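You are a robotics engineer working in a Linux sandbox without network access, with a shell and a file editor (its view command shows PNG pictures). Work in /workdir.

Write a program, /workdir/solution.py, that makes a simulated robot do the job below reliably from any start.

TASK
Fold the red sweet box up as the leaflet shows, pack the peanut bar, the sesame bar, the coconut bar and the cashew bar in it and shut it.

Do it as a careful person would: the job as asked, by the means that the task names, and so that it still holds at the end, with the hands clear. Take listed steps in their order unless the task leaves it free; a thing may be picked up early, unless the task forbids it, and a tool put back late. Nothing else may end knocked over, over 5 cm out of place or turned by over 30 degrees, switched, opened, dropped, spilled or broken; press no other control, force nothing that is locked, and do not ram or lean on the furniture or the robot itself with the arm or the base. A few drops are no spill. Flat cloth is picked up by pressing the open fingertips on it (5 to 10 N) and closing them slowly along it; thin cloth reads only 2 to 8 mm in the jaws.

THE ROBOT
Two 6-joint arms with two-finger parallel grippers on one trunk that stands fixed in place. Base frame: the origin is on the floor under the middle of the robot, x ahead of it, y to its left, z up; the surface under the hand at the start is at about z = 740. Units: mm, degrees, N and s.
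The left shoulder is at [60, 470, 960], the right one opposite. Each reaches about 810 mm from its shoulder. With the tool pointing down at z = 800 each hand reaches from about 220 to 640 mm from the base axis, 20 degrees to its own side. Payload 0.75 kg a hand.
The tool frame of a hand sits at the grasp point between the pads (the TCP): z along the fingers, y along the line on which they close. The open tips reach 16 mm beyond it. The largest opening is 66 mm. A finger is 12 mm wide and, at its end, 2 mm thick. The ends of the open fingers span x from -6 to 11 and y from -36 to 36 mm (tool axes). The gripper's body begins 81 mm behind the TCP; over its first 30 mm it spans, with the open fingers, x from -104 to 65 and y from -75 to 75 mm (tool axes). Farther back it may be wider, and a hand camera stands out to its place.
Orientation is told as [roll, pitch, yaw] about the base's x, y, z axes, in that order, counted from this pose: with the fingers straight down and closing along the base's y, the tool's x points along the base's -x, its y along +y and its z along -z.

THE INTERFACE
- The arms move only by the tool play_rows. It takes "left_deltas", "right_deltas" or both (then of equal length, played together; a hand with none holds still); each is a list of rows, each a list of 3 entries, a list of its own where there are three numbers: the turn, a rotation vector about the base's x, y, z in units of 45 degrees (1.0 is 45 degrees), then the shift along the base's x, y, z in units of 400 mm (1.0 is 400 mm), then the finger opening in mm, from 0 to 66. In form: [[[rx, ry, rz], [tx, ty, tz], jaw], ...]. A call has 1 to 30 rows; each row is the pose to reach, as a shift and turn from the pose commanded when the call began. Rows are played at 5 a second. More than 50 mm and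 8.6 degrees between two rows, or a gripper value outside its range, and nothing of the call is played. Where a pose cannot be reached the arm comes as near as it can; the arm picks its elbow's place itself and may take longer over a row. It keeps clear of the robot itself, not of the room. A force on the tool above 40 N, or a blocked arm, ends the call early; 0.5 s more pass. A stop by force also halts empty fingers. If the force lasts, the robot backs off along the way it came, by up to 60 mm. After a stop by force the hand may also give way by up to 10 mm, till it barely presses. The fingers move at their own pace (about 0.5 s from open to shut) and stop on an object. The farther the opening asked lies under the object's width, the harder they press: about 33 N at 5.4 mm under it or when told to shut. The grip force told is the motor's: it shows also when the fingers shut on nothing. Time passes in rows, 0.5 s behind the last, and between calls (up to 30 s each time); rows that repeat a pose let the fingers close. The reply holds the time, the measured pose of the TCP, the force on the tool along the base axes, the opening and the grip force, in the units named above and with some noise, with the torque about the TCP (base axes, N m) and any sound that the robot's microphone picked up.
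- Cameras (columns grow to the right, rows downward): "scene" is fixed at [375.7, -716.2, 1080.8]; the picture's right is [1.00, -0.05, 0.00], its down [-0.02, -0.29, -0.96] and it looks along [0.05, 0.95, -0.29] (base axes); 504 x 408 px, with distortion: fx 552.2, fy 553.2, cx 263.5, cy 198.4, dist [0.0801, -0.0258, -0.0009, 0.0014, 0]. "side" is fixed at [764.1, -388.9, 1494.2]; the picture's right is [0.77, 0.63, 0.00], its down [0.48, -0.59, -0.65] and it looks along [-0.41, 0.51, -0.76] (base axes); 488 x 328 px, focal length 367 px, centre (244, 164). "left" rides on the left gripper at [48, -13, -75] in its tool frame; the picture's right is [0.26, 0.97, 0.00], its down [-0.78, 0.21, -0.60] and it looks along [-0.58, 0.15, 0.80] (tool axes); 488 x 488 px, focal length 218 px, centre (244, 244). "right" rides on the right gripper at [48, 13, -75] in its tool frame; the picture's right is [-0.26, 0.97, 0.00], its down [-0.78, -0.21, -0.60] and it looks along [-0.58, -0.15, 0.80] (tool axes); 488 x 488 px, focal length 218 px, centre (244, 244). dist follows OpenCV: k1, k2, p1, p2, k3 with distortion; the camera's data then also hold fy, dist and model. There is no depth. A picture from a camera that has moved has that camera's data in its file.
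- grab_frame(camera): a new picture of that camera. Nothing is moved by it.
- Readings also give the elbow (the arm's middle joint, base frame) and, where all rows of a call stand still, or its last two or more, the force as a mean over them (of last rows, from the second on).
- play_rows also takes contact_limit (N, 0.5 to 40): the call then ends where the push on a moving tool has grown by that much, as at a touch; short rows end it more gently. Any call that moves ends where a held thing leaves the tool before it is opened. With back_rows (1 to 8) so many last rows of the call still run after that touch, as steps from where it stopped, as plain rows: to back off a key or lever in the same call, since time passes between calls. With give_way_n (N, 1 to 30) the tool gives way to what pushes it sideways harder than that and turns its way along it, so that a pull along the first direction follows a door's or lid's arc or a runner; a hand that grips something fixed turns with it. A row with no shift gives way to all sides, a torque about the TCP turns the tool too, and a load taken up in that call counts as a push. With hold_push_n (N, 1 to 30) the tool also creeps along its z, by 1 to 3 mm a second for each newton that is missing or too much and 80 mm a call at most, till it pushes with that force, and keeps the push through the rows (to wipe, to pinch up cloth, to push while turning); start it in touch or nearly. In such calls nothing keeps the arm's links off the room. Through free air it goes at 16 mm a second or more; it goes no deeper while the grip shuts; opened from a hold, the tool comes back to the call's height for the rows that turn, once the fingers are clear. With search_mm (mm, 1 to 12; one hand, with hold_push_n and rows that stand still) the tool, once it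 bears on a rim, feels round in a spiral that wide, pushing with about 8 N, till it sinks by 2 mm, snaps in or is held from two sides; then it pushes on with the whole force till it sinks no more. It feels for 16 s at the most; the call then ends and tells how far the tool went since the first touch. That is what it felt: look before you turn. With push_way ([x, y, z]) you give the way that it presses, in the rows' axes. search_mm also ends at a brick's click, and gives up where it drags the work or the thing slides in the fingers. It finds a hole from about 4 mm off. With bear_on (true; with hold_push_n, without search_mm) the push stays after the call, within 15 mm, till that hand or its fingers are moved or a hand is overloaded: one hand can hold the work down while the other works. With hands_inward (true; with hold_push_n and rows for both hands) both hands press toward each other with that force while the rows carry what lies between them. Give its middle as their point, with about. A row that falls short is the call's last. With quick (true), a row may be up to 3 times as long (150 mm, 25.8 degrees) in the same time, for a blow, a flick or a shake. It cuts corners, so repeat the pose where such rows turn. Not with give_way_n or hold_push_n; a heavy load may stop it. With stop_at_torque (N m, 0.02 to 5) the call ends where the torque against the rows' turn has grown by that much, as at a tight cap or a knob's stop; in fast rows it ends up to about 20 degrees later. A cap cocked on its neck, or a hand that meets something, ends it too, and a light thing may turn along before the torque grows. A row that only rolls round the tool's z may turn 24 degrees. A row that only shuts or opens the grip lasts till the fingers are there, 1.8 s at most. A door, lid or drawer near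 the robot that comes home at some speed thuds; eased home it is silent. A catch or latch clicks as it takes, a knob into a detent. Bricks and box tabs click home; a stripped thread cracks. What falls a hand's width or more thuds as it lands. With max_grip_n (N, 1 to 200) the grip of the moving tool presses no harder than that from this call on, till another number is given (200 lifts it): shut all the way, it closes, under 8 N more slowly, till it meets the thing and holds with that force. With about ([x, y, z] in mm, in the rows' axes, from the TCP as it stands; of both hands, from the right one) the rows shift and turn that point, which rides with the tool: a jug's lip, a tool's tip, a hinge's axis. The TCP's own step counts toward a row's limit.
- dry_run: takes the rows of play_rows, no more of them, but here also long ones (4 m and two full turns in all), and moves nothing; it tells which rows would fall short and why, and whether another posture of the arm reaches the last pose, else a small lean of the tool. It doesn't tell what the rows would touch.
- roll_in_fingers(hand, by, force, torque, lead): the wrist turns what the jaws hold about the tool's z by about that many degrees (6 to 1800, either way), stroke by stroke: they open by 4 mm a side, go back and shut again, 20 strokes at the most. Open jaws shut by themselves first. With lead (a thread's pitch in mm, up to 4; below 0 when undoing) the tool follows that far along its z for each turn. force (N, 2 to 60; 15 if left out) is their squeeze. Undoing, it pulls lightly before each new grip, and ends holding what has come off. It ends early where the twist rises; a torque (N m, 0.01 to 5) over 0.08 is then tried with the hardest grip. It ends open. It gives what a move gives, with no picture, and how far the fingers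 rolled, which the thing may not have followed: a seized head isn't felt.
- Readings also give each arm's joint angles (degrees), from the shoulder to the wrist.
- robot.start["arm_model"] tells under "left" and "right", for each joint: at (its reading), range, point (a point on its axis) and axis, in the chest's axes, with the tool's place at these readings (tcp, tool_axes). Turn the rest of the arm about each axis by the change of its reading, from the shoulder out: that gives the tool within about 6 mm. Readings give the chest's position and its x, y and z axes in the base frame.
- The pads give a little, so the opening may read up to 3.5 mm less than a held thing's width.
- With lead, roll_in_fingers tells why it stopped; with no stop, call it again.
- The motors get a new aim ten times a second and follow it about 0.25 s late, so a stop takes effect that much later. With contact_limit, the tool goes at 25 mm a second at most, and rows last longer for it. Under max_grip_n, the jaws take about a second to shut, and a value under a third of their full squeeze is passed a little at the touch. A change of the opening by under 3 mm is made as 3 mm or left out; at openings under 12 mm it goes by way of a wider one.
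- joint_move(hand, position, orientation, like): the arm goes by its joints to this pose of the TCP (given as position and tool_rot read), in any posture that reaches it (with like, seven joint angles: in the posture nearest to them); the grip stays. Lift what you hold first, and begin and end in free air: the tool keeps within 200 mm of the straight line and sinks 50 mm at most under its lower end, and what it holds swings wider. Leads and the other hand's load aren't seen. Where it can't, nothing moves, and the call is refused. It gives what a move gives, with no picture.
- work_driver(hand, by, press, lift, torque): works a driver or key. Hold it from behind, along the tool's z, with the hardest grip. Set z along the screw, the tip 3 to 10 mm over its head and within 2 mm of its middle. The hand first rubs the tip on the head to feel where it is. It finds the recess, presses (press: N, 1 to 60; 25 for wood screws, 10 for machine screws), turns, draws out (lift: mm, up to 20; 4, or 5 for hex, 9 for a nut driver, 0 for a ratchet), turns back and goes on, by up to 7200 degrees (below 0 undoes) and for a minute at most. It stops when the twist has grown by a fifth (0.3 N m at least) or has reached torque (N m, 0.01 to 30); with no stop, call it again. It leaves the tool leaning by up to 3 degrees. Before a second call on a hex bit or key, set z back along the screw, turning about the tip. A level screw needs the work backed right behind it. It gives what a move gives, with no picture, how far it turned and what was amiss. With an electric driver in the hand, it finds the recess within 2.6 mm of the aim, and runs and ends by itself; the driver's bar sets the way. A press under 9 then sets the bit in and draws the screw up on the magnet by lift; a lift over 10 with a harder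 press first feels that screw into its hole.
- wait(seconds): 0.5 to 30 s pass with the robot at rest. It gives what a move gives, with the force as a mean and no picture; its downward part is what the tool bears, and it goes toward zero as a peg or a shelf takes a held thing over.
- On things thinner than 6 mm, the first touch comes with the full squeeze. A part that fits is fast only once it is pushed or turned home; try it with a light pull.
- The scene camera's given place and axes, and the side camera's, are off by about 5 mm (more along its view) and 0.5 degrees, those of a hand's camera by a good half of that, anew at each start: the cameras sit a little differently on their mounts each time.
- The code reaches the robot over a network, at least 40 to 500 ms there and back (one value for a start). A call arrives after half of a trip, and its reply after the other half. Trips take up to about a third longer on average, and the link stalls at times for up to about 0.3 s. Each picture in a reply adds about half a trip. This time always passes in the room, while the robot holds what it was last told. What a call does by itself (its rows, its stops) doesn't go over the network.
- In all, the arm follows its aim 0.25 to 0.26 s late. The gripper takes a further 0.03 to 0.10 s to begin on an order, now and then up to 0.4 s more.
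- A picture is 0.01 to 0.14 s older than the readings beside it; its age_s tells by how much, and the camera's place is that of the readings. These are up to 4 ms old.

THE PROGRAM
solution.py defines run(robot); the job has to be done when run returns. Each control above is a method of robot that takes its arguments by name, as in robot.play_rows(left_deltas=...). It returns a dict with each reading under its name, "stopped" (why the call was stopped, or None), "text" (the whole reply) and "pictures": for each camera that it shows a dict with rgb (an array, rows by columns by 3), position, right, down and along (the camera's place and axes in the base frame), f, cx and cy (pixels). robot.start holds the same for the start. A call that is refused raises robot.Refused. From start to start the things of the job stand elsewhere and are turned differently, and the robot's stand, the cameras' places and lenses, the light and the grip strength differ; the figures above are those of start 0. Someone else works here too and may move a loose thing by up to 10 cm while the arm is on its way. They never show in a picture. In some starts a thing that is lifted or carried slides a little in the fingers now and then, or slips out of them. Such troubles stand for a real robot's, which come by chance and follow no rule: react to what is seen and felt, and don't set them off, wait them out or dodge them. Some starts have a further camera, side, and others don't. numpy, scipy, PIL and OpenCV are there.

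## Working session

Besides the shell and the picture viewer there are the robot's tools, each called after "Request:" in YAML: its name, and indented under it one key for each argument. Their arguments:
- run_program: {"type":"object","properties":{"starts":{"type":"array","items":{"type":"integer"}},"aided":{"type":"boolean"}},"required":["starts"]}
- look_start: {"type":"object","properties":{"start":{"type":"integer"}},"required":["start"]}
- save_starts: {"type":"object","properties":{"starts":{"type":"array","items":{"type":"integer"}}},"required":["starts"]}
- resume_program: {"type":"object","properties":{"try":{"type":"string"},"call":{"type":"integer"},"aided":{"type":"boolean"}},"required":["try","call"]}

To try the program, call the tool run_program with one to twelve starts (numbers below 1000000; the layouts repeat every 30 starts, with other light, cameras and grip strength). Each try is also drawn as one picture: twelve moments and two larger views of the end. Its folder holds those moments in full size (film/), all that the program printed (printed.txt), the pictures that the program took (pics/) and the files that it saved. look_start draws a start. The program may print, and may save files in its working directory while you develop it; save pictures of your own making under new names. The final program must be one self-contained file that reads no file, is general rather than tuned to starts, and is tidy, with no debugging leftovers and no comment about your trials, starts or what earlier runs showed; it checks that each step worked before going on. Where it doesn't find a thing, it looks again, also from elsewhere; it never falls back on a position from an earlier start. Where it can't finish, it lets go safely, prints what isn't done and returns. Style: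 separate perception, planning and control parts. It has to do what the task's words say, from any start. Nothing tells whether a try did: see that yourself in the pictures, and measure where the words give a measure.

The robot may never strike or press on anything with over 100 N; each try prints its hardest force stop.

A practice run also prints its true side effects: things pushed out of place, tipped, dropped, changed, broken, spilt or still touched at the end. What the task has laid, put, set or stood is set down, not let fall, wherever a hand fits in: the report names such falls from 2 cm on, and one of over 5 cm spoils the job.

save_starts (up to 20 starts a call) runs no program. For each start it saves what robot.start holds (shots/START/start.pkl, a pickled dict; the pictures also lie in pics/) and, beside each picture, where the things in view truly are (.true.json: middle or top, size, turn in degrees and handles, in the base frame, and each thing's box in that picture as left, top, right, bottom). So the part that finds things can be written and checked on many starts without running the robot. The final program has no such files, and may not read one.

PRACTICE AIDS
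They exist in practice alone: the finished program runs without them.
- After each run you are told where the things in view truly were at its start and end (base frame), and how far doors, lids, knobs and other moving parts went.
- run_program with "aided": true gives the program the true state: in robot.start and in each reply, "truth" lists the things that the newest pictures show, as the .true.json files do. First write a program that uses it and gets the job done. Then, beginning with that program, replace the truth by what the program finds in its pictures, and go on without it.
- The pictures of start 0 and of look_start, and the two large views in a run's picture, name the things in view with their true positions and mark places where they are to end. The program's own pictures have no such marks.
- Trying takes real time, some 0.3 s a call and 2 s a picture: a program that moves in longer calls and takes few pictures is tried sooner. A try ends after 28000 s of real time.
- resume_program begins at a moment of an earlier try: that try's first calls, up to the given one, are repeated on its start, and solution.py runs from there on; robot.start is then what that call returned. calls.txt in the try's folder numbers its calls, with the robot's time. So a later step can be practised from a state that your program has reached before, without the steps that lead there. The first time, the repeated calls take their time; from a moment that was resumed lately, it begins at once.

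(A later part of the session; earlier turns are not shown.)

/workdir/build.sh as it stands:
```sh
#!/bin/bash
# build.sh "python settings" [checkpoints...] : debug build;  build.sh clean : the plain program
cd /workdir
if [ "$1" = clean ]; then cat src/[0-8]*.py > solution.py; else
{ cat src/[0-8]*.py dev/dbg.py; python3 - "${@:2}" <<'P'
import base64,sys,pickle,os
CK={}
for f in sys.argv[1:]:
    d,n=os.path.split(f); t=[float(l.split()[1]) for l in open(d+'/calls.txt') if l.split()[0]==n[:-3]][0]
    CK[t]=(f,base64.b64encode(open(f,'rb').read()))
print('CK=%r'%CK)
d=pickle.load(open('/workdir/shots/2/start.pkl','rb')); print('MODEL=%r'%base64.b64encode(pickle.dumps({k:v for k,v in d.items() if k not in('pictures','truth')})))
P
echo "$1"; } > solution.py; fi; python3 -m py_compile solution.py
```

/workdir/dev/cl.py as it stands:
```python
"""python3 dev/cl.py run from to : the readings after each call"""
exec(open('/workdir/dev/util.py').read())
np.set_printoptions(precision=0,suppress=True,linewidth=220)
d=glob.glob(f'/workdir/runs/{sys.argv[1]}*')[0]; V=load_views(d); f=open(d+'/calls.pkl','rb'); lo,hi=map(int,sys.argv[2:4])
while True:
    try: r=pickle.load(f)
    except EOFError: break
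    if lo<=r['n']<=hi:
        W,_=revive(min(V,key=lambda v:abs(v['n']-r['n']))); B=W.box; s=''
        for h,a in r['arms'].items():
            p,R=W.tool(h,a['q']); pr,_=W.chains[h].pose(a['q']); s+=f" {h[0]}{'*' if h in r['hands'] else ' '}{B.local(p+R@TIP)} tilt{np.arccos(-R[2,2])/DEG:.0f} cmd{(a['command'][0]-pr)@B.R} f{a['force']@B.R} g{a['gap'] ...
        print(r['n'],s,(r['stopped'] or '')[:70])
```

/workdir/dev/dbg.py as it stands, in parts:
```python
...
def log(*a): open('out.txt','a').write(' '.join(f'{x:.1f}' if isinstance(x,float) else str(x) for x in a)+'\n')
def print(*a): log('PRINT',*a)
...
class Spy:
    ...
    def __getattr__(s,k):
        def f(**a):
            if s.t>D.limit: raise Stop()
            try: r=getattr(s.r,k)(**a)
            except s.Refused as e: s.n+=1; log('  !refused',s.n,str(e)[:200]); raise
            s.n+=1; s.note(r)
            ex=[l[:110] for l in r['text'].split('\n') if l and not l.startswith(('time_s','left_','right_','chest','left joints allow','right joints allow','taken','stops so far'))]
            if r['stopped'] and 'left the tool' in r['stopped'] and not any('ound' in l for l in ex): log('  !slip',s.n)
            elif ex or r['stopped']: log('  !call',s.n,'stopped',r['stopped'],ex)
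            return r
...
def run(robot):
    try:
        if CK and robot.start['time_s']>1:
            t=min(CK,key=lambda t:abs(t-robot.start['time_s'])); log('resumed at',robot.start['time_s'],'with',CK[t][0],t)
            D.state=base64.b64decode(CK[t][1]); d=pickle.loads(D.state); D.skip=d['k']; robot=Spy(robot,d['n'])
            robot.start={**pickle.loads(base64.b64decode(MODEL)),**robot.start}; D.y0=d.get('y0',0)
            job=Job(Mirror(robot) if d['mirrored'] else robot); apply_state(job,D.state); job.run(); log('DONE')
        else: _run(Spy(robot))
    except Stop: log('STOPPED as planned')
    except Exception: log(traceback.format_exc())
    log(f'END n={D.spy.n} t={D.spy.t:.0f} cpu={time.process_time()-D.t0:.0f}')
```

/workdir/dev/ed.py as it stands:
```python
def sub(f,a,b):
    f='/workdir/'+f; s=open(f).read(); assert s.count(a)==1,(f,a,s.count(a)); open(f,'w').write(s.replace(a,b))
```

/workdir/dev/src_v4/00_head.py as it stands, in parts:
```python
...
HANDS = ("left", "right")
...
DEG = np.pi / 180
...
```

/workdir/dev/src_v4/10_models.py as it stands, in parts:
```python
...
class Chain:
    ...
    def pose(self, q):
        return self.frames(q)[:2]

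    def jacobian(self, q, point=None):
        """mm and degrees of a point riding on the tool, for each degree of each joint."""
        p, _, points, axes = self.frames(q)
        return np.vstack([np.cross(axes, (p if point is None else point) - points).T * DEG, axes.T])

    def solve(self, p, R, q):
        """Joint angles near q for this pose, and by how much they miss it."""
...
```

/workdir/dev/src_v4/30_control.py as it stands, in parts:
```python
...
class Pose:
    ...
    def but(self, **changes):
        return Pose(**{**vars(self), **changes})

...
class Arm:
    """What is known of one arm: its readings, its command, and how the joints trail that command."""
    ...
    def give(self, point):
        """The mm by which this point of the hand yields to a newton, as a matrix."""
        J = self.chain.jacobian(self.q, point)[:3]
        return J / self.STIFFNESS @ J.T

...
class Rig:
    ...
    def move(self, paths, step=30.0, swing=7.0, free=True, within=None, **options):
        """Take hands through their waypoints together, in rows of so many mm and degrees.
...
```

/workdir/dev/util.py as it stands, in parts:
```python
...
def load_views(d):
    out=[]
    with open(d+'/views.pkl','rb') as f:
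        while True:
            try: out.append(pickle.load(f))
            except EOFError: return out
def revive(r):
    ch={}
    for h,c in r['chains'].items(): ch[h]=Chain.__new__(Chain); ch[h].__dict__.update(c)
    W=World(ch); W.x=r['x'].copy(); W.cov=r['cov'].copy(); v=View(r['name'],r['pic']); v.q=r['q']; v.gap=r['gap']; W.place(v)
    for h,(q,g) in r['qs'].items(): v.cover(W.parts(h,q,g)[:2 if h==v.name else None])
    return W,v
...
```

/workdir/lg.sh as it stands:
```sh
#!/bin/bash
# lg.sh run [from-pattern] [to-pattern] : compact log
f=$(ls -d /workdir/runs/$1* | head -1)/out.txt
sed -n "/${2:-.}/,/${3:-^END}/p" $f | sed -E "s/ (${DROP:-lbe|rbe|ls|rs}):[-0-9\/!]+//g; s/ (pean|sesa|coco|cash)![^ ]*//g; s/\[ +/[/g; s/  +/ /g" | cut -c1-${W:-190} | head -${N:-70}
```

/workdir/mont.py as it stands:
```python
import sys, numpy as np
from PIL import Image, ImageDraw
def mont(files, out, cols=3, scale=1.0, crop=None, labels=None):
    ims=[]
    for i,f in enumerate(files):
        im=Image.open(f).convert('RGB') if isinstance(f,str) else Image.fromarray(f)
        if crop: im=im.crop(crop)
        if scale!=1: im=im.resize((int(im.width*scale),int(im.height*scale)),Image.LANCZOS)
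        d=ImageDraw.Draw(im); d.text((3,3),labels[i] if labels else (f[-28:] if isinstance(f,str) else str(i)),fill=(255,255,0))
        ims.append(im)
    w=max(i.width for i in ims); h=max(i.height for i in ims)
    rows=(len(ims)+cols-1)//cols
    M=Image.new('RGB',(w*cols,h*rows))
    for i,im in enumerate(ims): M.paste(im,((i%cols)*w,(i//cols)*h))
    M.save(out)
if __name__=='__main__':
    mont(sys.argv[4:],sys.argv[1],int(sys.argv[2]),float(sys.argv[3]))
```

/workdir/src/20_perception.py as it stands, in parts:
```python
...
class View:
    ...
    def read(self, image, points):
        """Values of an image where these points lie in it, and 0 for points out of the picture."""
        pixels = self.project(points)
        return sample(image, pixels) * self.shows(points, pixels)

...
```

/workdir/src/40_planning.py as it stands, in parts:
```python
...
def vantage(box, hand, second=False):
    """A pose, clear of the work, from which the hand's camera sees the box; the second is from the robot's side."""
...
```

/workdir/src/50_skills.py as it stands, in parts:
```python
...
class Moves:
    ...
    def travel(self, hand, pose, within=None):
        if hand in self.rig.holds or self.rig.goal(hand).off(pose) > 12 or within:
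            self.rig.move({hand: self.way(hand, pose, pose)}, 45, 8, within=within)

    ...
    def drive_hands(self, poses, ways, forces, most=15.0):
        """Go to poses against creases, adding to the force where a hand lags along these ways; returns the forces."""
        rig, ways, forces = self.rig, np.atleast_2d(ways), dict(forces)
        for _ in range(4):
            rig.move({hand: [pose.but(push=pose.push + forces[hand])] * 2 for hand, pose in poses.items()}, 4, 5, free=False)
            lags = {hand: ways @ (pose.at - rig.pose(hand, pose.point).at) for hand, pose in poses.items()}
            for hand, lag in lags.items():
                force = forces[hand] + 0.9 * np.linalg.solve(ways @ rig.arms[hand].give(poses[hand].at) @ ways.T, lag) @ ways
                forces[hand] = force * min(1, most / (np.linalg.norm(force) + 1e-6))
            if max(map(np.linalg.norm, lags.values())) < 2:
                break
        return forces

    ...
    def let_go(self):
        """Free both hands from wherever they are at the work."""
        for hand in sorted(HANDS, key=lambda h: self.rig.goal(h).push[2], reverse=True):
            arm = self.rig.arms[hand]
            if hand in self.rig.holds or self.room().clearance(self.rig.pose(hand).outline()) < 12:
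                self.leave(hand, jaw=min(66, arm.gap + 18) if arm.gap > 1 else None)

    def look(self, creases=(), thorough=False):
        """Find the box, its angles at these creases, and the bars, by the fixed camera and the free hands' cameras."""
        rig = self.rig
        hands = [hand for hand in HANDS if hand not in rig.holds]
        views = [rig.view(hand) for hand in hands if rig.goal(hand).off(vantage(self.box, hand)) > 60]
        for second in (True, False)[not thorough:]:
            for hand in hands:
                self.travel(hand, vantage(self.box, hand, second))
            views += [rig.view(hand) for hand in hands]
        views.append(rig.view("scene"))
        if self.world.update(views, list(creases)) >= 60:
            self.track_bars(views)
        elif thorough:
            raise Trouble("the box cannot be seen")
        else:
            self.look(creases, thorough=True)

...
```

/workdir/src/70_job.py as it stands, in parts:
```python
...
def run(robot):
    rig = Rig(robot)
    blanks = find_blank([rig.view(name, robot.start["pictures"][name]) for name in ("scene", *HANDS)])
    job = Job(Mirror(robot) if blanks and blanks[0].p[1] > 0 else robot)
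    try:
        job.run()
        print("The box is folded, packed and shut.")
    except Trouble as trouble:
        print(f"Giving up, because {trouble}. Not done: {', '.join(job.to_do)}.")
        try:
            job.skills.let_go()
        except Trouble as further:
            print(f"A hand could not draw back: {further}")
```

```bash
cd /workdir; N=32 W=200 DROP="lbe|rbe|ls|rs|lfe|rfe|front|top|inner|lw|rw" ./lg.sh 055 "shut_lid"
```

```text
=== 17 shut_lid n=635 t=1284 cpu=0
635 >> shut_lid 0
 646 drive1 r[28 -15 70] e[1 0 0] p[-2 0 -2] f[5 -2 -4] g54 back:91 lid:51 flap:60 box(335,-0,-84)
 647 dwell r[27 -14 72] e[0 1 2] p[-2 0 -2] f[4 0 -4] g54 back:91 lid:50 flap:60 box(335,-0,-84)
652 look m263 back:76/91! lid:64/47! flap:58/60 box(339,1,-84)/(334,3,-84) pean? sesa?
 656 drive4 r[22 -13 65] e[-1 1 3] p[-2 0 -7] f[2 0 0] g55 back:91 lid:59 flap:60 box(334,5,-84)
 660 drive4 r[19 -16 51] e[0 -2 -4] p[0 0 0] f[4 -5 0] g52 back:91 lid:80 flap:60 box(334,5,-84)
 663 drive3 r[19 -11 52] e[0 3 2] p[0 0 -3] f[6 -5 5] g52 back:90 lid:79 flap:60 box(334,5,-84)
665 look m202 back:89/90 lid:81/79 flap:91/60! box(338,5,-84)/(334,5,-84) sesa? coco? cash?
674 look m507 back:53/52 lid:46/45 flap:61/60 box(339,3,-84)/(334,6,-84)
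683 look+ m616 back:53/52 lid:44/45 flap:60/60 box(339,4,-84)/(334,6,-84)
683 >> carry [340. -10. -83.]
699 look m428 back:53/51 lid:45/45 flap:60/60 box(339,-6,-82)/(334,-4,-82)
699 >> shut_lid 1
 708 drive1 r[26 -18 69] e[-1 -3 -1] p[-2 0 -2] f[3 -1 -4] g55 back:82 lid:66 flap:60 box(334,-4,-82)
 709 dwell r[26 -17 70] e[-2 -2 0] p[-2 0 -2] f[1 -1 -4] g55 back:84 lid:63 flap:60 box(334,-4,-81)
714 look m270 back:81/83 lid:65/62 flap:52/60! box(339,-4,-81)/(334,-2,-81) pean? sesa? coco? cash?
 718 drive1 l[-44 0 93] e[1 -1 1] p[4 0 0] f[0 1 5] g0 r[25 -15 70] e[0 -1 2] p[-4 0 -2] f[6 -3 -2] g55 back:82 lid:65 flap:76 box(334,-2,-81)
 719 drive1 l[-42 -1 80] e[0 -1 0] p[5 0 0] f[-12 -2 6] g0 r[23 -15 66] e[-1 0 1] p[-5 0 -3] f[6 0 -2] g55 back:83 lid:69 flap:101 box(334,-2,-81)
 723 drive4 l[-44 -2 67] e[-1 -3 -1] p[5 0 0] f[-4 -1 2] g0 r[20 -15 62] e[-2 0 2] p[-4 0 -6] f[0 4 1] g53 back:84 lid:73 flap:107 box(334,-2,-81)
 727 drive4 l[-47 -1 55] e[-1 -2 -2] p[5 0 4] f[-6 -1 -1] g0 r[18 -15 55] e[-2 0 -1] p[0 0 -5] f[0 3 10] g53 back:85 lid:81 flap:106 box(334,-3,-81)
 731 drive4 l[-48 -1 48] e[0 -2 0] p[3 0 0] f[-1 0 3] g0 r[21 -17 50] e[1 -2 -3] p[-3 0 -1] f[8 -4 2] g52 back:86 lid:88 flap:90 box(335,-7,-83)
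737 look m309 back:89/86 lid:84/88 flap:92/90 box(339,-5,-84)/(335,-4,-84) pean? sesa? coco? cash?
 743 drive1 l[-42 0 54] e[0 0 1] p[0 0 0] f[0 0 4] g0 r[16 -16 48] e[-2 -1 0] p[-1 0 -2] f[8 -8 3] g52 back:86 lid:89 flap:89 box(335,-4,-84)
 744 drive1 l[-42 0 48] e[0 0 1] p[0 0 0] f[0 1 3] g0 r[16 -16 46] e[-1 -1 -1] p[0 0 -1] f[8 -8 3] g52 back:87 lid:92 flap:87 box(335,-4,-84)
 745 drive1 l[-42 0 44] e[0 1 1] p[0 0 -1] f[0 0 5] g0 r[17 -14 44] e[2 1 -1] p[0 0 0] f[9 -8 2] g52 back:87 lid:94 flap:86 box(335,-4,-84)
 746 dwell l[-42 0 43] e[-1 1 0] p[0 0 -1] f[0 0 3] g0 r[16 -13 44] e[1 1 -1] p[0 0 0] f[5 -5 3] g52 back:87 lid:94 flap:85 box(335,-4,-84)
756 look m505 back:88/87 lid:93/95 flap:88/85 box(339,-4,-83)/(335,-4,-84) pean? sesa? coco? cash?
 757 dwell back:87 lid:95 flap:85 box(335,-4,-84)
766 look+ m621 back:88/87 lid:93/95 flap:88/85 box(339,-4,-83)/(335,-4,-84) pean? sesa? coco? cash?
DONE
END n=766 t=1546 cpu=28
```

```bash
cd /workdir && python3 - <<'E'
exec(open('dev/util.py').read())
np.set_printoptions(precision=0,suppress=True,linewidth=220)
d='runs/049_start21'; f=open(d+'/calls.pkl','rb'); L=[]
while True:
    try: L.append(pickle.load(f))
    except EOFError: break
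W,_=revive(load_views(d)[0])
for i,r in enumerate(L):
    if r['stopped'] and r['n']<640:
        print(r['n'],r['hands'],r['holds'],r['stopped'][:150])
        for h in HANDS:
            ch=W.chains[h]; a=r['arms'][h]; b=L[i-1]['arms'][h]; J=ch.jacobian(a['q']); 
            tau=a['force']@J[:3]+1000*a['torque']@J[3:]*DEG; est=J@(-tau/Arm.STIFFNESS)
            print('   ',h,'f before',b['force'],'after',a['force'],'moved',ch.pose(a['q'])[0]-ch.pose(b['q'])[0],'est',est[:3],'offset change',[np.round(x['arms'][h]['offset'][:3]-a['offset'][:3]) for x in (L[i+3],L[i+8],L[i+14])])
E
grep -c slip runs/047*/out.txt
```

```text
350 ['left'] ['right'] stopped in row 3 (right hand): the held thing left the tool; the commanded pose is now the measured one
    left f before [-6.  5. 12.] after [ 2. -2.  2.] moved [ 0. -1. -8.] est [-1.  2. -3.] offset change [array([0., 0., 0.]), array([0., 0., 0.]), array([0., 0., 0.])]
    right f before [-4. -4. 28.] after [0. 1. 2.] moved [0. 0. 0.] est [-0. -3. -4.] offset change [array([0., 0., 0.]), array([0., 0., 0.]), array([0., 0., 0.])]
487 ['right'] ['left'] stopped in row 3 (left hand): the held thing left the tool; the commanded pose is now the measured one
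    left f before [-3.  3. 29.] after [-3.  3.  3.] moved [-0. -0.  0.] est [ 3.  2. -2.] offset change [array([0., 0., 0.]), array([0., 0., 0.]), array([0., 0., 0.])]
    right f before [16.  5. -5.] after [-4. -2.  0.] moved [-1. -1. -1.] est [ 3. -0.  2.] offset change [array([0., 0., 0.]), array([0., 1., 3.]), array([1., 1., 1.])]
518 ['right'] ['left'] stopped in row 3 (left hand): the held thing left the tool; the commanded pose is now the measured one
    left f before [ 1. -2. 20.] after [-3.  4.  2.] moved [-0.  0.  0.] est [ 1. -1.  1.] offset change [array([0., 0., 0.]), array([0., 0., 0.]), array([-1., -0.,  4.])]
    right f before [-2. -2.  5.] after [-3. -1.  0.] moved [-1. -1. -2.] est [ 4. -0.  1.] offset change [array([0., 0., 0.]), array([0., 0., 0.]), array([ 0.,  0., -0.])]
521 ['right'] ['left'] stopped in row 3 (left hand): the held thing left the tool; the commanded pose is now the measured one
    left f before [ 2. -4.  0.] after [-4.  2. -0.] moved [-0.  0. -0.] est [8. 2. 3.] offset change [array([0., 0., 0.]), array([0., 0., 0.]), array([-1., -2.,  3.])]
    right f before [ 8.  4. -4.] after [-2. -1. -1.] moved [-1. -2. -3.] est [3. 1. 2.] offset change [array([0., 0., 0.]), array([0., 0., 0.]), array([ 0.,  0., -0.])]
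runs/047_start0/out.txt:4
runs/047_start1/out.txt:8
runs/047_start10/out.txt:0
runs/047_start17/out.txt:0
runs/047_start21/out.txt:5
runs/047_start23/out.txt:0
runs/047_start24/out.txt:0
runs/047_start27/out.txt:5
runs/047_start4/out.txt:0
runs/047_start6/out.txt:0
runs/047_start8/out.txt:0
runs/047_start9/out.txt:0
```

```bash
cd /workdir && python3 dev/cl.py 049 485 490 | cut -c1-170; python3 dev/cl.py 049 516 529 | cut -c1-170;  python3 dev/cl.py 049 348 353 | cut -c1-170; grep -n "slip" runs/049_start21/out.txt
```

```text
485  l [12. 45.  4.] tilt28 cmd[-13.  -8. -23.] f[-4. -1. 29.] g0 r*[140.  86.  93.] tilt36 cmd[-13.  -3.  18.] f[-2. 10. -5.] g20 
486  l [12. 45.  4.] tilt28 cmd[-13.  -8. -23.] f[-4. -2. 29.] g0 r*[138.  84.  93.] tilt36 cmd[-11.  -3.  17.] f[-3. 16. -5.] g14 
487  l [13. 44.  4.] tilt28 cmd[-13.  -7. -23.] f[-3. -3.  3.] g0 r*[141.  82.  91.] tilt36 cmd[-9. -1. 18.] f[ 2. -4.  0.] g9 stopped in row 3 (left hand): the held thin
488  l*[13. 44.  4.] tilt27 cmd[-13.  -5. -12.] f[ 2. -0. 18.] g0 r [140.  82.  91.] tilt36 cmd[-2.  6. 16.] f[ 0. -4. -1.] g9 
489  l [12. 43.  4.] tilt27 cmd[-13.  -5. -12.] f[ 4.  1. 16.] g0 r*[142.  81.  89.] tilt36 cmd[-9. -2.  9.] f[ 4. -6.  6.] g9 
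490  l [12. 43.  4.] tilt27 cmd[-12.  -4. -12.] f[ 3.  1. 17.] g0 r [141.  81.  89.] tilt36 cmd[-9. -1. 10.] f[ 2. -2.  4.] g9 
516  l [12. 45.  4.] tilt27 cmd[-11.  -5. -12.] f[ 2.  2. 19.] g0 r*[138. -80.  96.] tilt39 cmd[-3.  5. 11.] f[ 1. -1.  3.] g22 
517  l [12. 45.  4.] tilt27 cmd[-11.  -5. -12.] f[ 2.  1. 19.] g0 r*[137. -80.  96.] tilt39 cmd[-3.  1.  9.] f[ 1. -2.  5.] g23 
518  l [12. 45.  4.] tilt27 cmd[-11.  -5. -12.] f[-4. -2.  2.] g0 r*[137. -82.  94.] tilt39 cmd[-4.  1.  9.] f[ 1. -4.  0.] g15 stopped in row 3 (left hand): the held thi
519  l*[12. 43.  4.] tilt27 cmd[-12.  -4. -23.] f[-15. -10.  33.] g0 r [138. -82.  94.] tilt39 cmd[-4.  5. 13.] f[ 1. -4. -0.] g15 
520  l [15. 43.  5.] tilt27 cmd[-14.  -4. -24.] f[4. 2. 0.] g0 r*[139. -86.  93.] tilt38 cmd[-4.  1. 16.] f[-3.  9. -4.] g15 
521  l [14. 43.  5.] tilt27 cmd[-14.  -3. -24.] f[-3. -3. -0.] g0 r*[141. -87.  89.] tilt38 cmd[-2.  3. 10.] f[ 1. -3. -1.] g10 stopped in row 3 (left hand): the held thi
522  l*[14. 43.  4.] tilt27 cmd[-12.  -2. -12.] f[ 9.  5. 19.] g0 r [141. -86.  90.] tilt38 cmd[-4.  5. 13.] f[ 0. -2. -0.] g10 
523  l [14. 43.  4.] tilt27 cmd[-12.  -2. -12.] f[ 8.  5. 19.] g0 r*[138. -86.  91.] tilt38 cmd[-4. 11. 21.] f[-0.  1. -7.] g10 
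524  l [14. 43.  4.] tilt27 cmd[-12.  -2. -12.] f[ 8.  5. 19.] g0 r*[138. -86.  92.] tilt38 cmd[-2. 14. 21.] f[ -2.   0. -10.] g10 
525  l [14. 43.  4.] tilt27 cmd[-12.  -2. -12.] f[ 7.  3. 19.] g0 r*[138. -86.  92.] tilt38 cmd[-1. 17. 21.] f[-3. -1. -8.] g10 
526  l [13. 43.  4.] tilt27 cmd[-12.  -2. -12.] f[ 1. -1. 18.] g0 r*[138. -84.  93.] tilt38 cmd[-0. 18. 22.] f[-2. -3. -8.] g10 
527  l [14. 44.  4.] tilt27 cmd[-12.  -3. -12.] f[ 3.  1. 17.] g0 r [138. -82.  94.] tilt39 cmd[ 0. 16. 20.] f[-2. -1. -8.] g10 
528  l [13. 44.  4.] tilt27 cmd[-12.  -3. -12.] f[ 3. -0. 17.] g0 r*[138. -93.  94.] tilt38 cmd[-3.  4. 16.] f[-4.  9. -5.] g39 
529  l [13. 44.  4.] tilt27 cmd[-12.  -3. -12.] f[ 3.  0. 19.] g0 r*[167. -94. 130.] tilt38 cmd[-4.  6. 13.] f[ 0. -0.  1.] g56 
348  l*[-53.  60.  37.] tilt32 cmd[-1. -1. -1.] f[-3. -3. 13.] g26 r [45. 33.  5.] tilt38 cmd[ 11. -13. -27.] f[ 2. -4. 29.] g0 
349  l*[-53.  60.  36.] tilt32 cmd[-2. -1. -2.] f[-6. -6. 12.] g26 r [45. 33.  5.] tilt38 cmd[ 11. -13. -27.] f[ 3. -4. 28.] g0 
350  l*[-54.  59.  27.] tilt23 cmd[-3. -0.  1.] f[2. 1. 2.] g26 r [45. 33.  5.] tilt38 cmd[ 11. -13. -28.] f[-1.  0.  2.] g0 stopped in row 3 (right hand): the held thing
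351  l [-53.  59.  27.] tilt24 cmd[ 4.  4. 17.] f[2. 1. 2.] g26 r*[45. 33.  5.] tilt38 cmd[  9. -14. -18.] f[-10.  14.  16.] g0 
352  l*[-53.  59.  27.] tilt23 cmd[-3.  4. 12.] f[11.  6. -0.] g27 r [45. 33.  5.] tilt38 cmd[  9. -14. -18.] f[-10.  13.  17.] g0 
353  l*[-54.  59.  27.] tilt23 cmd[-4.  7. 16.] f[12.  6. -4.] g27 r [45. 32.  5.] tilt38 cmd[  9. -14. -18.] f[-10.  14.  16.] g0 
14:  !slip 350
56:  !slip 487
71:  !slip 518
73:  !slip 521
```

```bash
cd /workdir && python3 - <<'E'
exec(open('dev/ed.py').read())
sub('src/50_skills.py',"""        rig, ways, forces = self.rig, np.atleast_2d(ways), dict(forces)
        for _ in range(4):
            rig.move({hand: [pose.but(push=pose.push + forces[hand])] * 2 for hand, pose in poses.items()}, 4, 5, free=False)
            lags = {hand: ways @ (pose.at - rig.pose(hand, pose.point).at) for hand, pose in poses.items()}
            for hand, lag in lags.items():
                force = forces[hand] + 0.9 * np.linalg.solve(ways @ rig.arms[hand].give(poses[hand].at) @ ways.T, lag) @ ways
                forces[hand] = force * min(1, most / (np.linalg.norm(force) + 1e-6))
""","""        rig, ways, forces, lags = self.rig, np.atleast_2d(ways), dict(forces), {}
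        for _ in range(4):
            rig.move({h: [pose.but(push=pose.push + forces[h])] * 2 for h, pose in poses.items()}, 4, 5, free=False)
            for hand, pose in poses.items():
                lag = ways @ (pose.at - rig.pose(hand, pose.point).at)
                gain, lags[hand] = 0.9 if lag @ lags.get(hand, lag) > 0 else 0.5, lag
                force = forces[hand] + gain * np.linalg.solve(ways @ rig.arms[hand].give(pose.at) @ ways.T, lag) @ ways
                forces[hand] = force * min(1, most / (np.linalg.norm(force) + 1e-6))
""")
sub('src/50_skills.py',"max(map(np.linalg.norm, lags.values())) < 2:","max(map(np.linalg.norm, lags.values())) < 2.3:")
sub('src/70_job.py',"""        try:
            job.skills.let_go()
        except Trouble as further:""","""        try:
            job.skills.stand_back()
        except Trouble as further:""")
sub('src/50_skills.py',"""    def look(self, creases""","""    def stand_back(self):
        self.let_go()
        for hand in HANDS:
            self.travel(hand, vantage(self.box, hand))

    def look(self, creases""")
sub('dev/dbg.py',"    elif ex or r['stopped']: log('  !call',s.n,'stopped',r['stopped'],ex)","    elif ex or r['stopped']: log('  !call',s.n,(r['stopped'] or '')[:90],[l for l in ex if not l.startswith('stopped in')])")
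sub('dev/dbg.py',"    except Exception: log(traceback.format_exc())","    except Trouble as t: log('TROUBLE',t)\n    except Exception: log(''.join(traceback.format_exc().splitlines(True)[-12:]))")
E
cat fk.sh; (./fk.sh 2,3,5,6,7,10 11,13,14,19,24,28 2>&1 | tail -40 | cut -c1-160); ./build.sh "D.override=0; D.verbose=2; D.limit=2600"
```

```text
#!/bin/bash
export OMP_NUM_THREADS=1 OPENBLAS_NUM_THREADS=1; cd /workdir
(python3 dev/fake.py $1 ${@:3} > tmp/f1.txt 2>&1 &  python3 dev/fake.py $2 ${@:3} > tmp/f2.txt 2>&1; wait); python3 dev/fsum.py tmp/f1.txt tmp/f2.txt
2 p 2 drags 1 carry 2 ['END n=587 t=1265 cpu=26'] [] 
3 p 3 drags 1 carry 2 ['END n=607 t=1304 cpu=27'] [] 
5 p 3 drags 1 carry 2 ['END n=605 t=1295 cpu=27'] [] 
6 p 2 drags 1 carry 2 ['END n=588 t=1268 cpu=26'] [] 
7 p 3 drags 1 carry 2 ['END n=606 t=1298 cpu=28'] [] 
10 p 1 drags 3 carry 2 ['END n=605 t=1298 cpu=26'] [] 
11 p 2 drags 1 carry 2 ['END n=589 t=1272 cpu=28'] [] 
13 p 2 drags 1 carry 2 ['END n=588 t=1266 cpu=25'] [] 
14 p 2 drags 1 carry 2 ['END n=590 t=1272 cpu=24'] [] 
19 p 2 drags 1 carry 2 ['END n=589 t=1272 cpu=25'] [] 
24 p 3 drags 1 carry 2 ['END n=607 t=1303 cpu=30'] [] 
28 p 3 drags 1 carry 2 ['END n=608 t=1315 cpu=28'] [] 
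('lock_front', 'approach', 'left', 'hand') 12 starts; worst [(-2, '10'), (-2, '11'), (-2, '13')]
('lock_front', 'leave', 'left', 'hand') 12 starts; worst [(-13, '10'), (-13, '11'), (-13, '13')]
('move_bar', 'move_bar', 'left', 'bar') 12 starts; worst [(-4, '10'), (-4, '11'), (-4, '13')]
('move_bar', 'move_bar', 'right', 'bar') 12 starts; worst [(-4, '10'), (-4, '11'), (-4, '13')]
('move_bar', 'move_bar', 'right', 'leaflet') 1 starts; worst [(-16, '10')]
('move_bar', 'move_bar', 'right', 'stand') 1 starts; worst [(-1, '11')]
('move_bar', 'travel', 'right', 'stand') 1 starts; worst [(-1, '11')]
('park', 'follow', 'left', 'stand') 1 starts; worst [(-1, '7')]
('park', 'lay_down', 'left', 'stand') 1 starts; worst [(-1, '7')]
('park', 'move_bar', 'left', 'bar') 11 starts; worst [(-4, '11'), (-4, '13'), (-4, '14')]
('park', 'move_bar', 'right', 'bar') 9 starts; worst [(-4, '10'), (-4, '13'), (-4, '14')]
```

```bash
cd /workdir; ls; wc -l src/* solution.py; tail -30 solution.py
```

```text
__pycache__
build.sh
dev
fk.sh
lg.sh
mont.py
o.sh
pics
runs
shots
solution.py
src
start0
tmp
    80 src/00_head.py
   250 src/10_models.py
   551 src/20_perception.py
   308 src/30_control.py
   281 src/40_planning.py
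   189 src/50_skills.py
   378 src/60_folds.py
   219 src/70_job.py
  2437 solution.py
  4693 total
        q=rig.arms[h].q; worst={}; q4=999; o=OTHER[h]
        for k,p in enumerate(ps):
            q,miss=W.joints(h,p.tcp,p.R,q); q4=min(q4,abs(q[4]))
            if k%2 and k!=len(ps)-1: continue
            P=p.outline()
            d={'stand':np.maximum(P[:,0]-STAND_FRONT,P[:,2]-STAND_TOP).min()-8,'table':P[-len(GRIPPER):,2].min()-TABLE-10,'hand':cKDTree((rows[o][k] if o in rows else rig.goal(o)).outline()).query(P,distance_upper_bound=80)[0].min()-15,'leaflet':np.maximum(612+0.55*(P[:,2]-TABLE)-P[:,0],abs(P[:,1]-D.y0)-190).min()}
            if p.jaw!=Grasp.OPENING and p.load is None and abs(p.jaw-BAR[1]-7)>.1 and not any(f.name=='move_bar' for f in traceback.extract_stack(limit=7)): d['bar']=tree.query(P,distance_upper_bound=30)[0].min()-5
            if free and k>2: d.update({n:x+1.4 for n,x in zip(PANELS,B.distances(P))})
            for n,x in d.items(): worst[n]=min(worst.get(n,1e9),x)
            m=np.minimum(q-W.chains[h].limits[0],W.chains[h].limits[1]-q); j=f'limit{m.argmin()}'; worst[j]=min(worst.get(j,1e9),m.min()-4)
        bad={ab(n):round(float(x)) for n,x in worst.items() if x<-.5}
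        if q4<12: bad['q4']=round(q4)
        if bad: msg+=f' {h} {bad}'
    if msg: log('   ? call',D.spy.n+1,[f.name for f in traceback.extract_stack() if f.name in vars(Folds) or f.name in vars(Moves) or f.name in vars(Skills)][-2:],msg)
_run=run
def run(robot):
    try:
        if CK and robot.start['time_s']>1:
            t=min(CK,key=lambda t:abs(t-robot.start['time_s'])); log('resumed at',robot.start['time_s'],'with',CK[t][0],t)
            D.state=base64.b64decode(CK[t][1]); d=pickle.loads(D.state); D.skip=d['k']; robot=Spy(robot,d['n'])
            robot.start={**pickle.loads(base64.b64decode(MODEL)),**robot.start}; D.y0=d.get('y0',0)
            job=Job(Mirror(robot) if d['mirrored'] else robot); apply_state(job,D.state); job.run(); log('DONE')
        else: _run(Spy(robot))
    except Stop: log('STOPPED as planned')
    except Trouble as t: log('TROUBLE',t)
    except Exception: log(''.join(traceback.format_exc().splitlines(True)[-12:]))
    log(f'END n={D.spy.n} t={D.spy.t:.0f} cpu={time.process_time()-D.t0:.0f}')
CK={}
MODEL=b'gASVDA0AAAAAAAB9lCiMB3N0b3BwZWSUTowEdGV4dJRYmQIAAHRpbWVfczogMC4wCmxlZnRfcG9zaXRpb246IFsyNzkuMSwgNzIuOCwgMTA2Ni4xXQpsZWZ0X3Rvb2xfcm90OiBbMC44LCAwLjUsIC0wLjJdCmxlZnRfZm9yY2U6IFstMC4xLCAwLjcsIDAuOF0KbGVmdF90b3JxdWU6IFswLjAyLCAtMC4wNCwgMC4wMV0KbGVmdF9maW5nZXJfZ2FwOiA2NS45CmxlZnRfZ3JpcHBlcl9mb3JjZTogMC4xCmxlZnRfam9pbnQgYW5nbGVzOiBbNjEuMSwgMjAuNCwgMC4wLCA2MC45LCAwLjAsIDk5LjcsIDYwLjhdCmxlZnRfZWxib3c6IFsxMzguMSwgMzMwLjAsIDEyMjAuMV0KcmlnaHRfcG9zaXRpb246IFszODkuMCwgLTE0Ny44LCA5NzUuMF0KcmlnaHRfdG9vbF9yb3Q6IFstMC42LCAwLjcsIDAuM10KcmlnaHRfZm9yY2U6IFsxLjYsIDAuMSwgMC42XQpyaWdodF90b3JxdWU6IFstMC4wMSwgMC4wNCwgLTAuMDFdCnJpZ2h0X2Zpbmdlcl9nYXA6IDY1LjkKcmlnaHRfZ3JpcHBlcl9mb3JjZTogMC4wCnJpZ2h0X2pvaW50IGFuZ2xlczogWzQ0LjQsIDIxLjgsIDAuMCwgNzYuMiwgMC4wLCA4Mi45LCA0NC4xXQpyaWdodF9lbGJvdzogWzE3OC45LCAtMzUyLjgsIDEyMTYuMF0KY2hlc3QgcG9zaXRpb246IFstMC4xLCAtMC4xLCA5NTkuOV0KY2hlc3QgYXhlczogW1sxLjAsIDAuMCwgMC4wXSwgWzAuMCwgMS4wLCAwLjBdLCBbMC4wLCAwLjAsIDEuMF1dlIwGdGltZV9zlEcAAAAAAAAAAIwNbGVmdF9wb3NpdGlvbpRdlChHQHFxmZmZmZpHQFIzMzMzMzNHQJCoZmZmZmZljA1sZWZ0X3Rvb2xfcm90lF2UKEc/6ZmZmZmZmkc/4AAAAAAAAEe/yZmZmZmZmmWMCmxlZnRfZm9yY2WUXZQoR7+5mZmZmZmaRz/mZmZmZmZmRz/pmZmZmZmaZYwLbGVmdF90b3JxdWWUXZQoRz+UeuFHrhR7R7+keuFHrhR7Rz+EeuFHrhR7ZYwPbGVmdF9maW5nZXJfZ2FwlEdAUHmZmZmZmowSbGVmdF9ncmlwcGVyX2ZvcmNllEc/uZmZmZmZmowRbGVmdF9qb2ludCBhbmdsZXOUXZQoR0BOjMzMzMzNR0A0ZmZmZmZmRwAAAAA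AAAAAR0BOczMzMzMzRwAAAAAAAAAAR0BY7MzMzMzNR0BOZmZmZmZmZYwKbGVmdF9lbGJvd5RdlChHQGFDMzMzMzNHQHSgAAAAAABHQJMQZmZmZmZljA5yaWdodF9wb3NpdGlvbpRdlChHQHhQAAAAAABHwGJ5mZmZmZpHQI54AAAAAABljA5yaWdodF90b29sX3JvdJRdlChHv+MzMzMzMzNHP+ZmZmZmZmZHP9MzMzMzMzNljAtyaWdodF9mb3JjZZRdlChHP/mZmZmZmZpHP7mZmZmZmZpHP+MzMzMzMzNljAxyaWdodF90b3JxdWWUXZQoR7+EeuFHrhR7Rz+keuFHrhR7R7+EeuFHrhR7ZYwQcmlnaHRfZmluZ2VyX2dhcJRHQFB5mZmZmZqME3JpZ2h0X2dyaXBwZXJfZm9yY2WURwAAAAAAAAAAjBJyaWdodF9qb2ludCBhbmdsZXOUXZQoR0BGMzMzMzMzR0A1zMzMzMzNRwAAAAAAAAAAR0BTDMzMzMzNRwAAAAAAAAAAR0BUuZmZmZmaR0BGDMzMzMzNZYwLcmlnaHRfZWxib3eUXZQoR0BmXMzMzMzNR8B2DMzMzMzNR0CTAAAAAAAAZYwOY2hlc3QgcG9zaXRpb26UXZQoR7+5mZmZmZmaR7+5mZmZmZmaR0CN/zMzMzMzZYwKY2hlc3QgYXhlc5RdlChdlChHP/AAAAAAAABHAAAAAAAAAABHAAAAAAAAAABlXZQoRwAAAAAAAAAARz/wAAAAAAAARwAAAAAAAAAAZV2UKEcAAAAAAAAAAEcAAAAAAAAAAEc/8AAAAAAAAGVljAlhcm1fbW9kZWyUfZQojARsZWZ0lH2UKIwCYXSUXZQoR0BOi4UeuFHsR0A0YUeuFHrhRwAAAAAAAAAAR0BOdHrhR64URz+keuFHrhR7R0BY6ZmZmZmaR0BOa4UeuFHsZYwFcmFuZ2WUXZQoXZQoR8Bl4AAAAAAAR0Bl4AAAAAAAZV2UKEfAWgAAAAAAAEdAUYAAAAAAAGVdlChHAAAAAAAAAABHAAAAAAAAAABlXZQoR0AAAAAAAAAAR0BmQAAAAAAAZV2UKEfAZeAAAAAAAEdAZeAAAAAAAGVdlChHwFpAAAAAAABHQF+AAAAAAABlXZQoR8Bl4AAAAAAAR0Bl4AAAAAAAZWWMBXBvaW50lF2UKF2UKEdATgAAAAAAAEdAfWAAAAAAAEfASAAAAAAAAGVdlChHQE4AAAAAAABHQH1gAAAAAABHAAAAAAAAAABlXZQoR0BOAAAAAAAAR0B9YAAAAAAARwAAAAAAAAAAZV2UKEdAYTAAAAAAAEdAdJszMzMzM0dAcEgAAAAAAGVdlChHQG0jMzMzMzNHQGOTMzMzMzNHQHIszMzMzM1lXZQoR0BxjmZmZmZmR0BRhmZmZmZmR0BzHmZmZmZmZV2UKEdAcYAAAAAAAEdAUeZmZmZmZkdAaSZmZmZmZmVljARheGlzlF2UKF2UKEcAAAAAAAAAAEcAAAAAAAAAAEe/8AAAAAAAAGVdlChHP+wDRtxdY4hHP97xqfvnbItHAAAAAAAAAABlXZQoRwAAAAAAAAAARwAAAAAAAAAARwAAAAAAAAAAZV2UKEc/7ANG3F1jiEc/3vGp++dsi0cAAAAAAAAAAGVdlChHv96V6eGwiaBHP+uwiaAnUlRHv8NhE0BOpKllXZQoRz/sA0bcXWOIRz/e8AaNuLrHR79KNuLrHEMtZV2UKEc/gZzgdfb9Ike/jOB19v0h/0c/7/8uSOinHmVljAZzbGlkZXOUXZQoiYmJiYmJiWWMA3RjcJRdlChHQHFzMzMzMzNHQFI5mZmZmZpHQFqMzMzMzM1ljAl0b29sX2F4ZXOUXZQoXZQoR7/wAAAAAAAARz9tfb9If8uSRz+ALeANG3F2ZV2UKEc/bk92X9itrEc/7/8uSOinHkc/jKwIMSbpeWVdlChHv3/y5I6Kcd5HP4zgdfb9If9Hv+//Lkjopx5lZXWMBXJpZ2h0lH2UKGgsXZQoR0BGMeuFHrhSR0A10euFHrhSRwAAAAAAAAAAR0BTDCj1wo9cRz+keuFHrhR7R0BUuuFHrhR7R0BGB64UeuFIZWguXZQoXZQoR8Bl4AAAAAAAR0Bl4AAAAAAAZV2UKEfAWgAAAAAAAEdAUYAAAAAAAGVdlChHAAAAAAAAAABHAAAAAAAAAABlXZQoR0AAAAAAAAAAR0BmQAAAAAAAZV2UKEfAZeAAAAAAAEdAZeAAAAAAAGVdlChHwFpAAAAAAABHQF+AAAAAAABlXZQoR8Bl4AAAAAAAR0Bl4AAAAAAAZWVoN12UKF2UKEdATgAAAAAAAEfAfWAAAAAAAEfASAAAAAAAAGVdlChHQE4AAAAAAABHwH1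gAAAAAABHAAAAAAAAAABlXZQoR0BOAAAAAAAAR8B9YAAAAAAARwAAAAAAAAAAZV2UKEdAZmZmZmZmZkfAdhTMzMzMzUdAcAZmZmZmZmVdlChHQHQLMzMzMzNHwGrZmZmZmZpHQGyQAAAAAABlXZQoR0B4eAAAAAAAR8BiMAAAAAAAR0Bq0zMzMzMzZV2UKEdAeGMzMzMzM0fAYlZmZmZmZkdAW3mZmZmZmmVlaEBdlChdlChHAAAAAAAAAABHAAAAAAAAAABHP/AAAAAAAABlXZQoR7/mYk3S8an8Rz/m3gDRtxdZRwAAAAAAAAAAZV2UKEcAAAAAAAAAAEcAAAAAAAAAAEcAAAAAAAAAAGVdlChHv+ZiTdLxqfxHP+beANG3F1lHAAAAAAAAAABlXZQoRz/mpXp4bCJoRz/mKpkwvg3tR7/B1JUYKpkxZV2UKEe/5mF8G9pRGkc/5t7SiM5wO0c/Sjbi6xxDLWVdlChHv4jH4oJAt4BHv4YeT3Zf2K5Hv+//Lkjopx5lZWhJXZQoiYmJiYmJiWVoS12UKEdAeFGZmZmZmkfAYnZmZmZmZkdALczMzMzMzWVoTV2UKF2UKEe/7/8uSOinHke/c6kqMFUyYUc/h1jiGWUr1GVdlChHv3QSBbwBo25HP+//Lkjopx5Hv4Xp4bCJoCdlXZQoR7+HJHRTjvNNR7+GHk92X9iuR7/v/y5I6KceZWV1dXUu'
D.override=0; D.verbose=2; D.limit=2600
```

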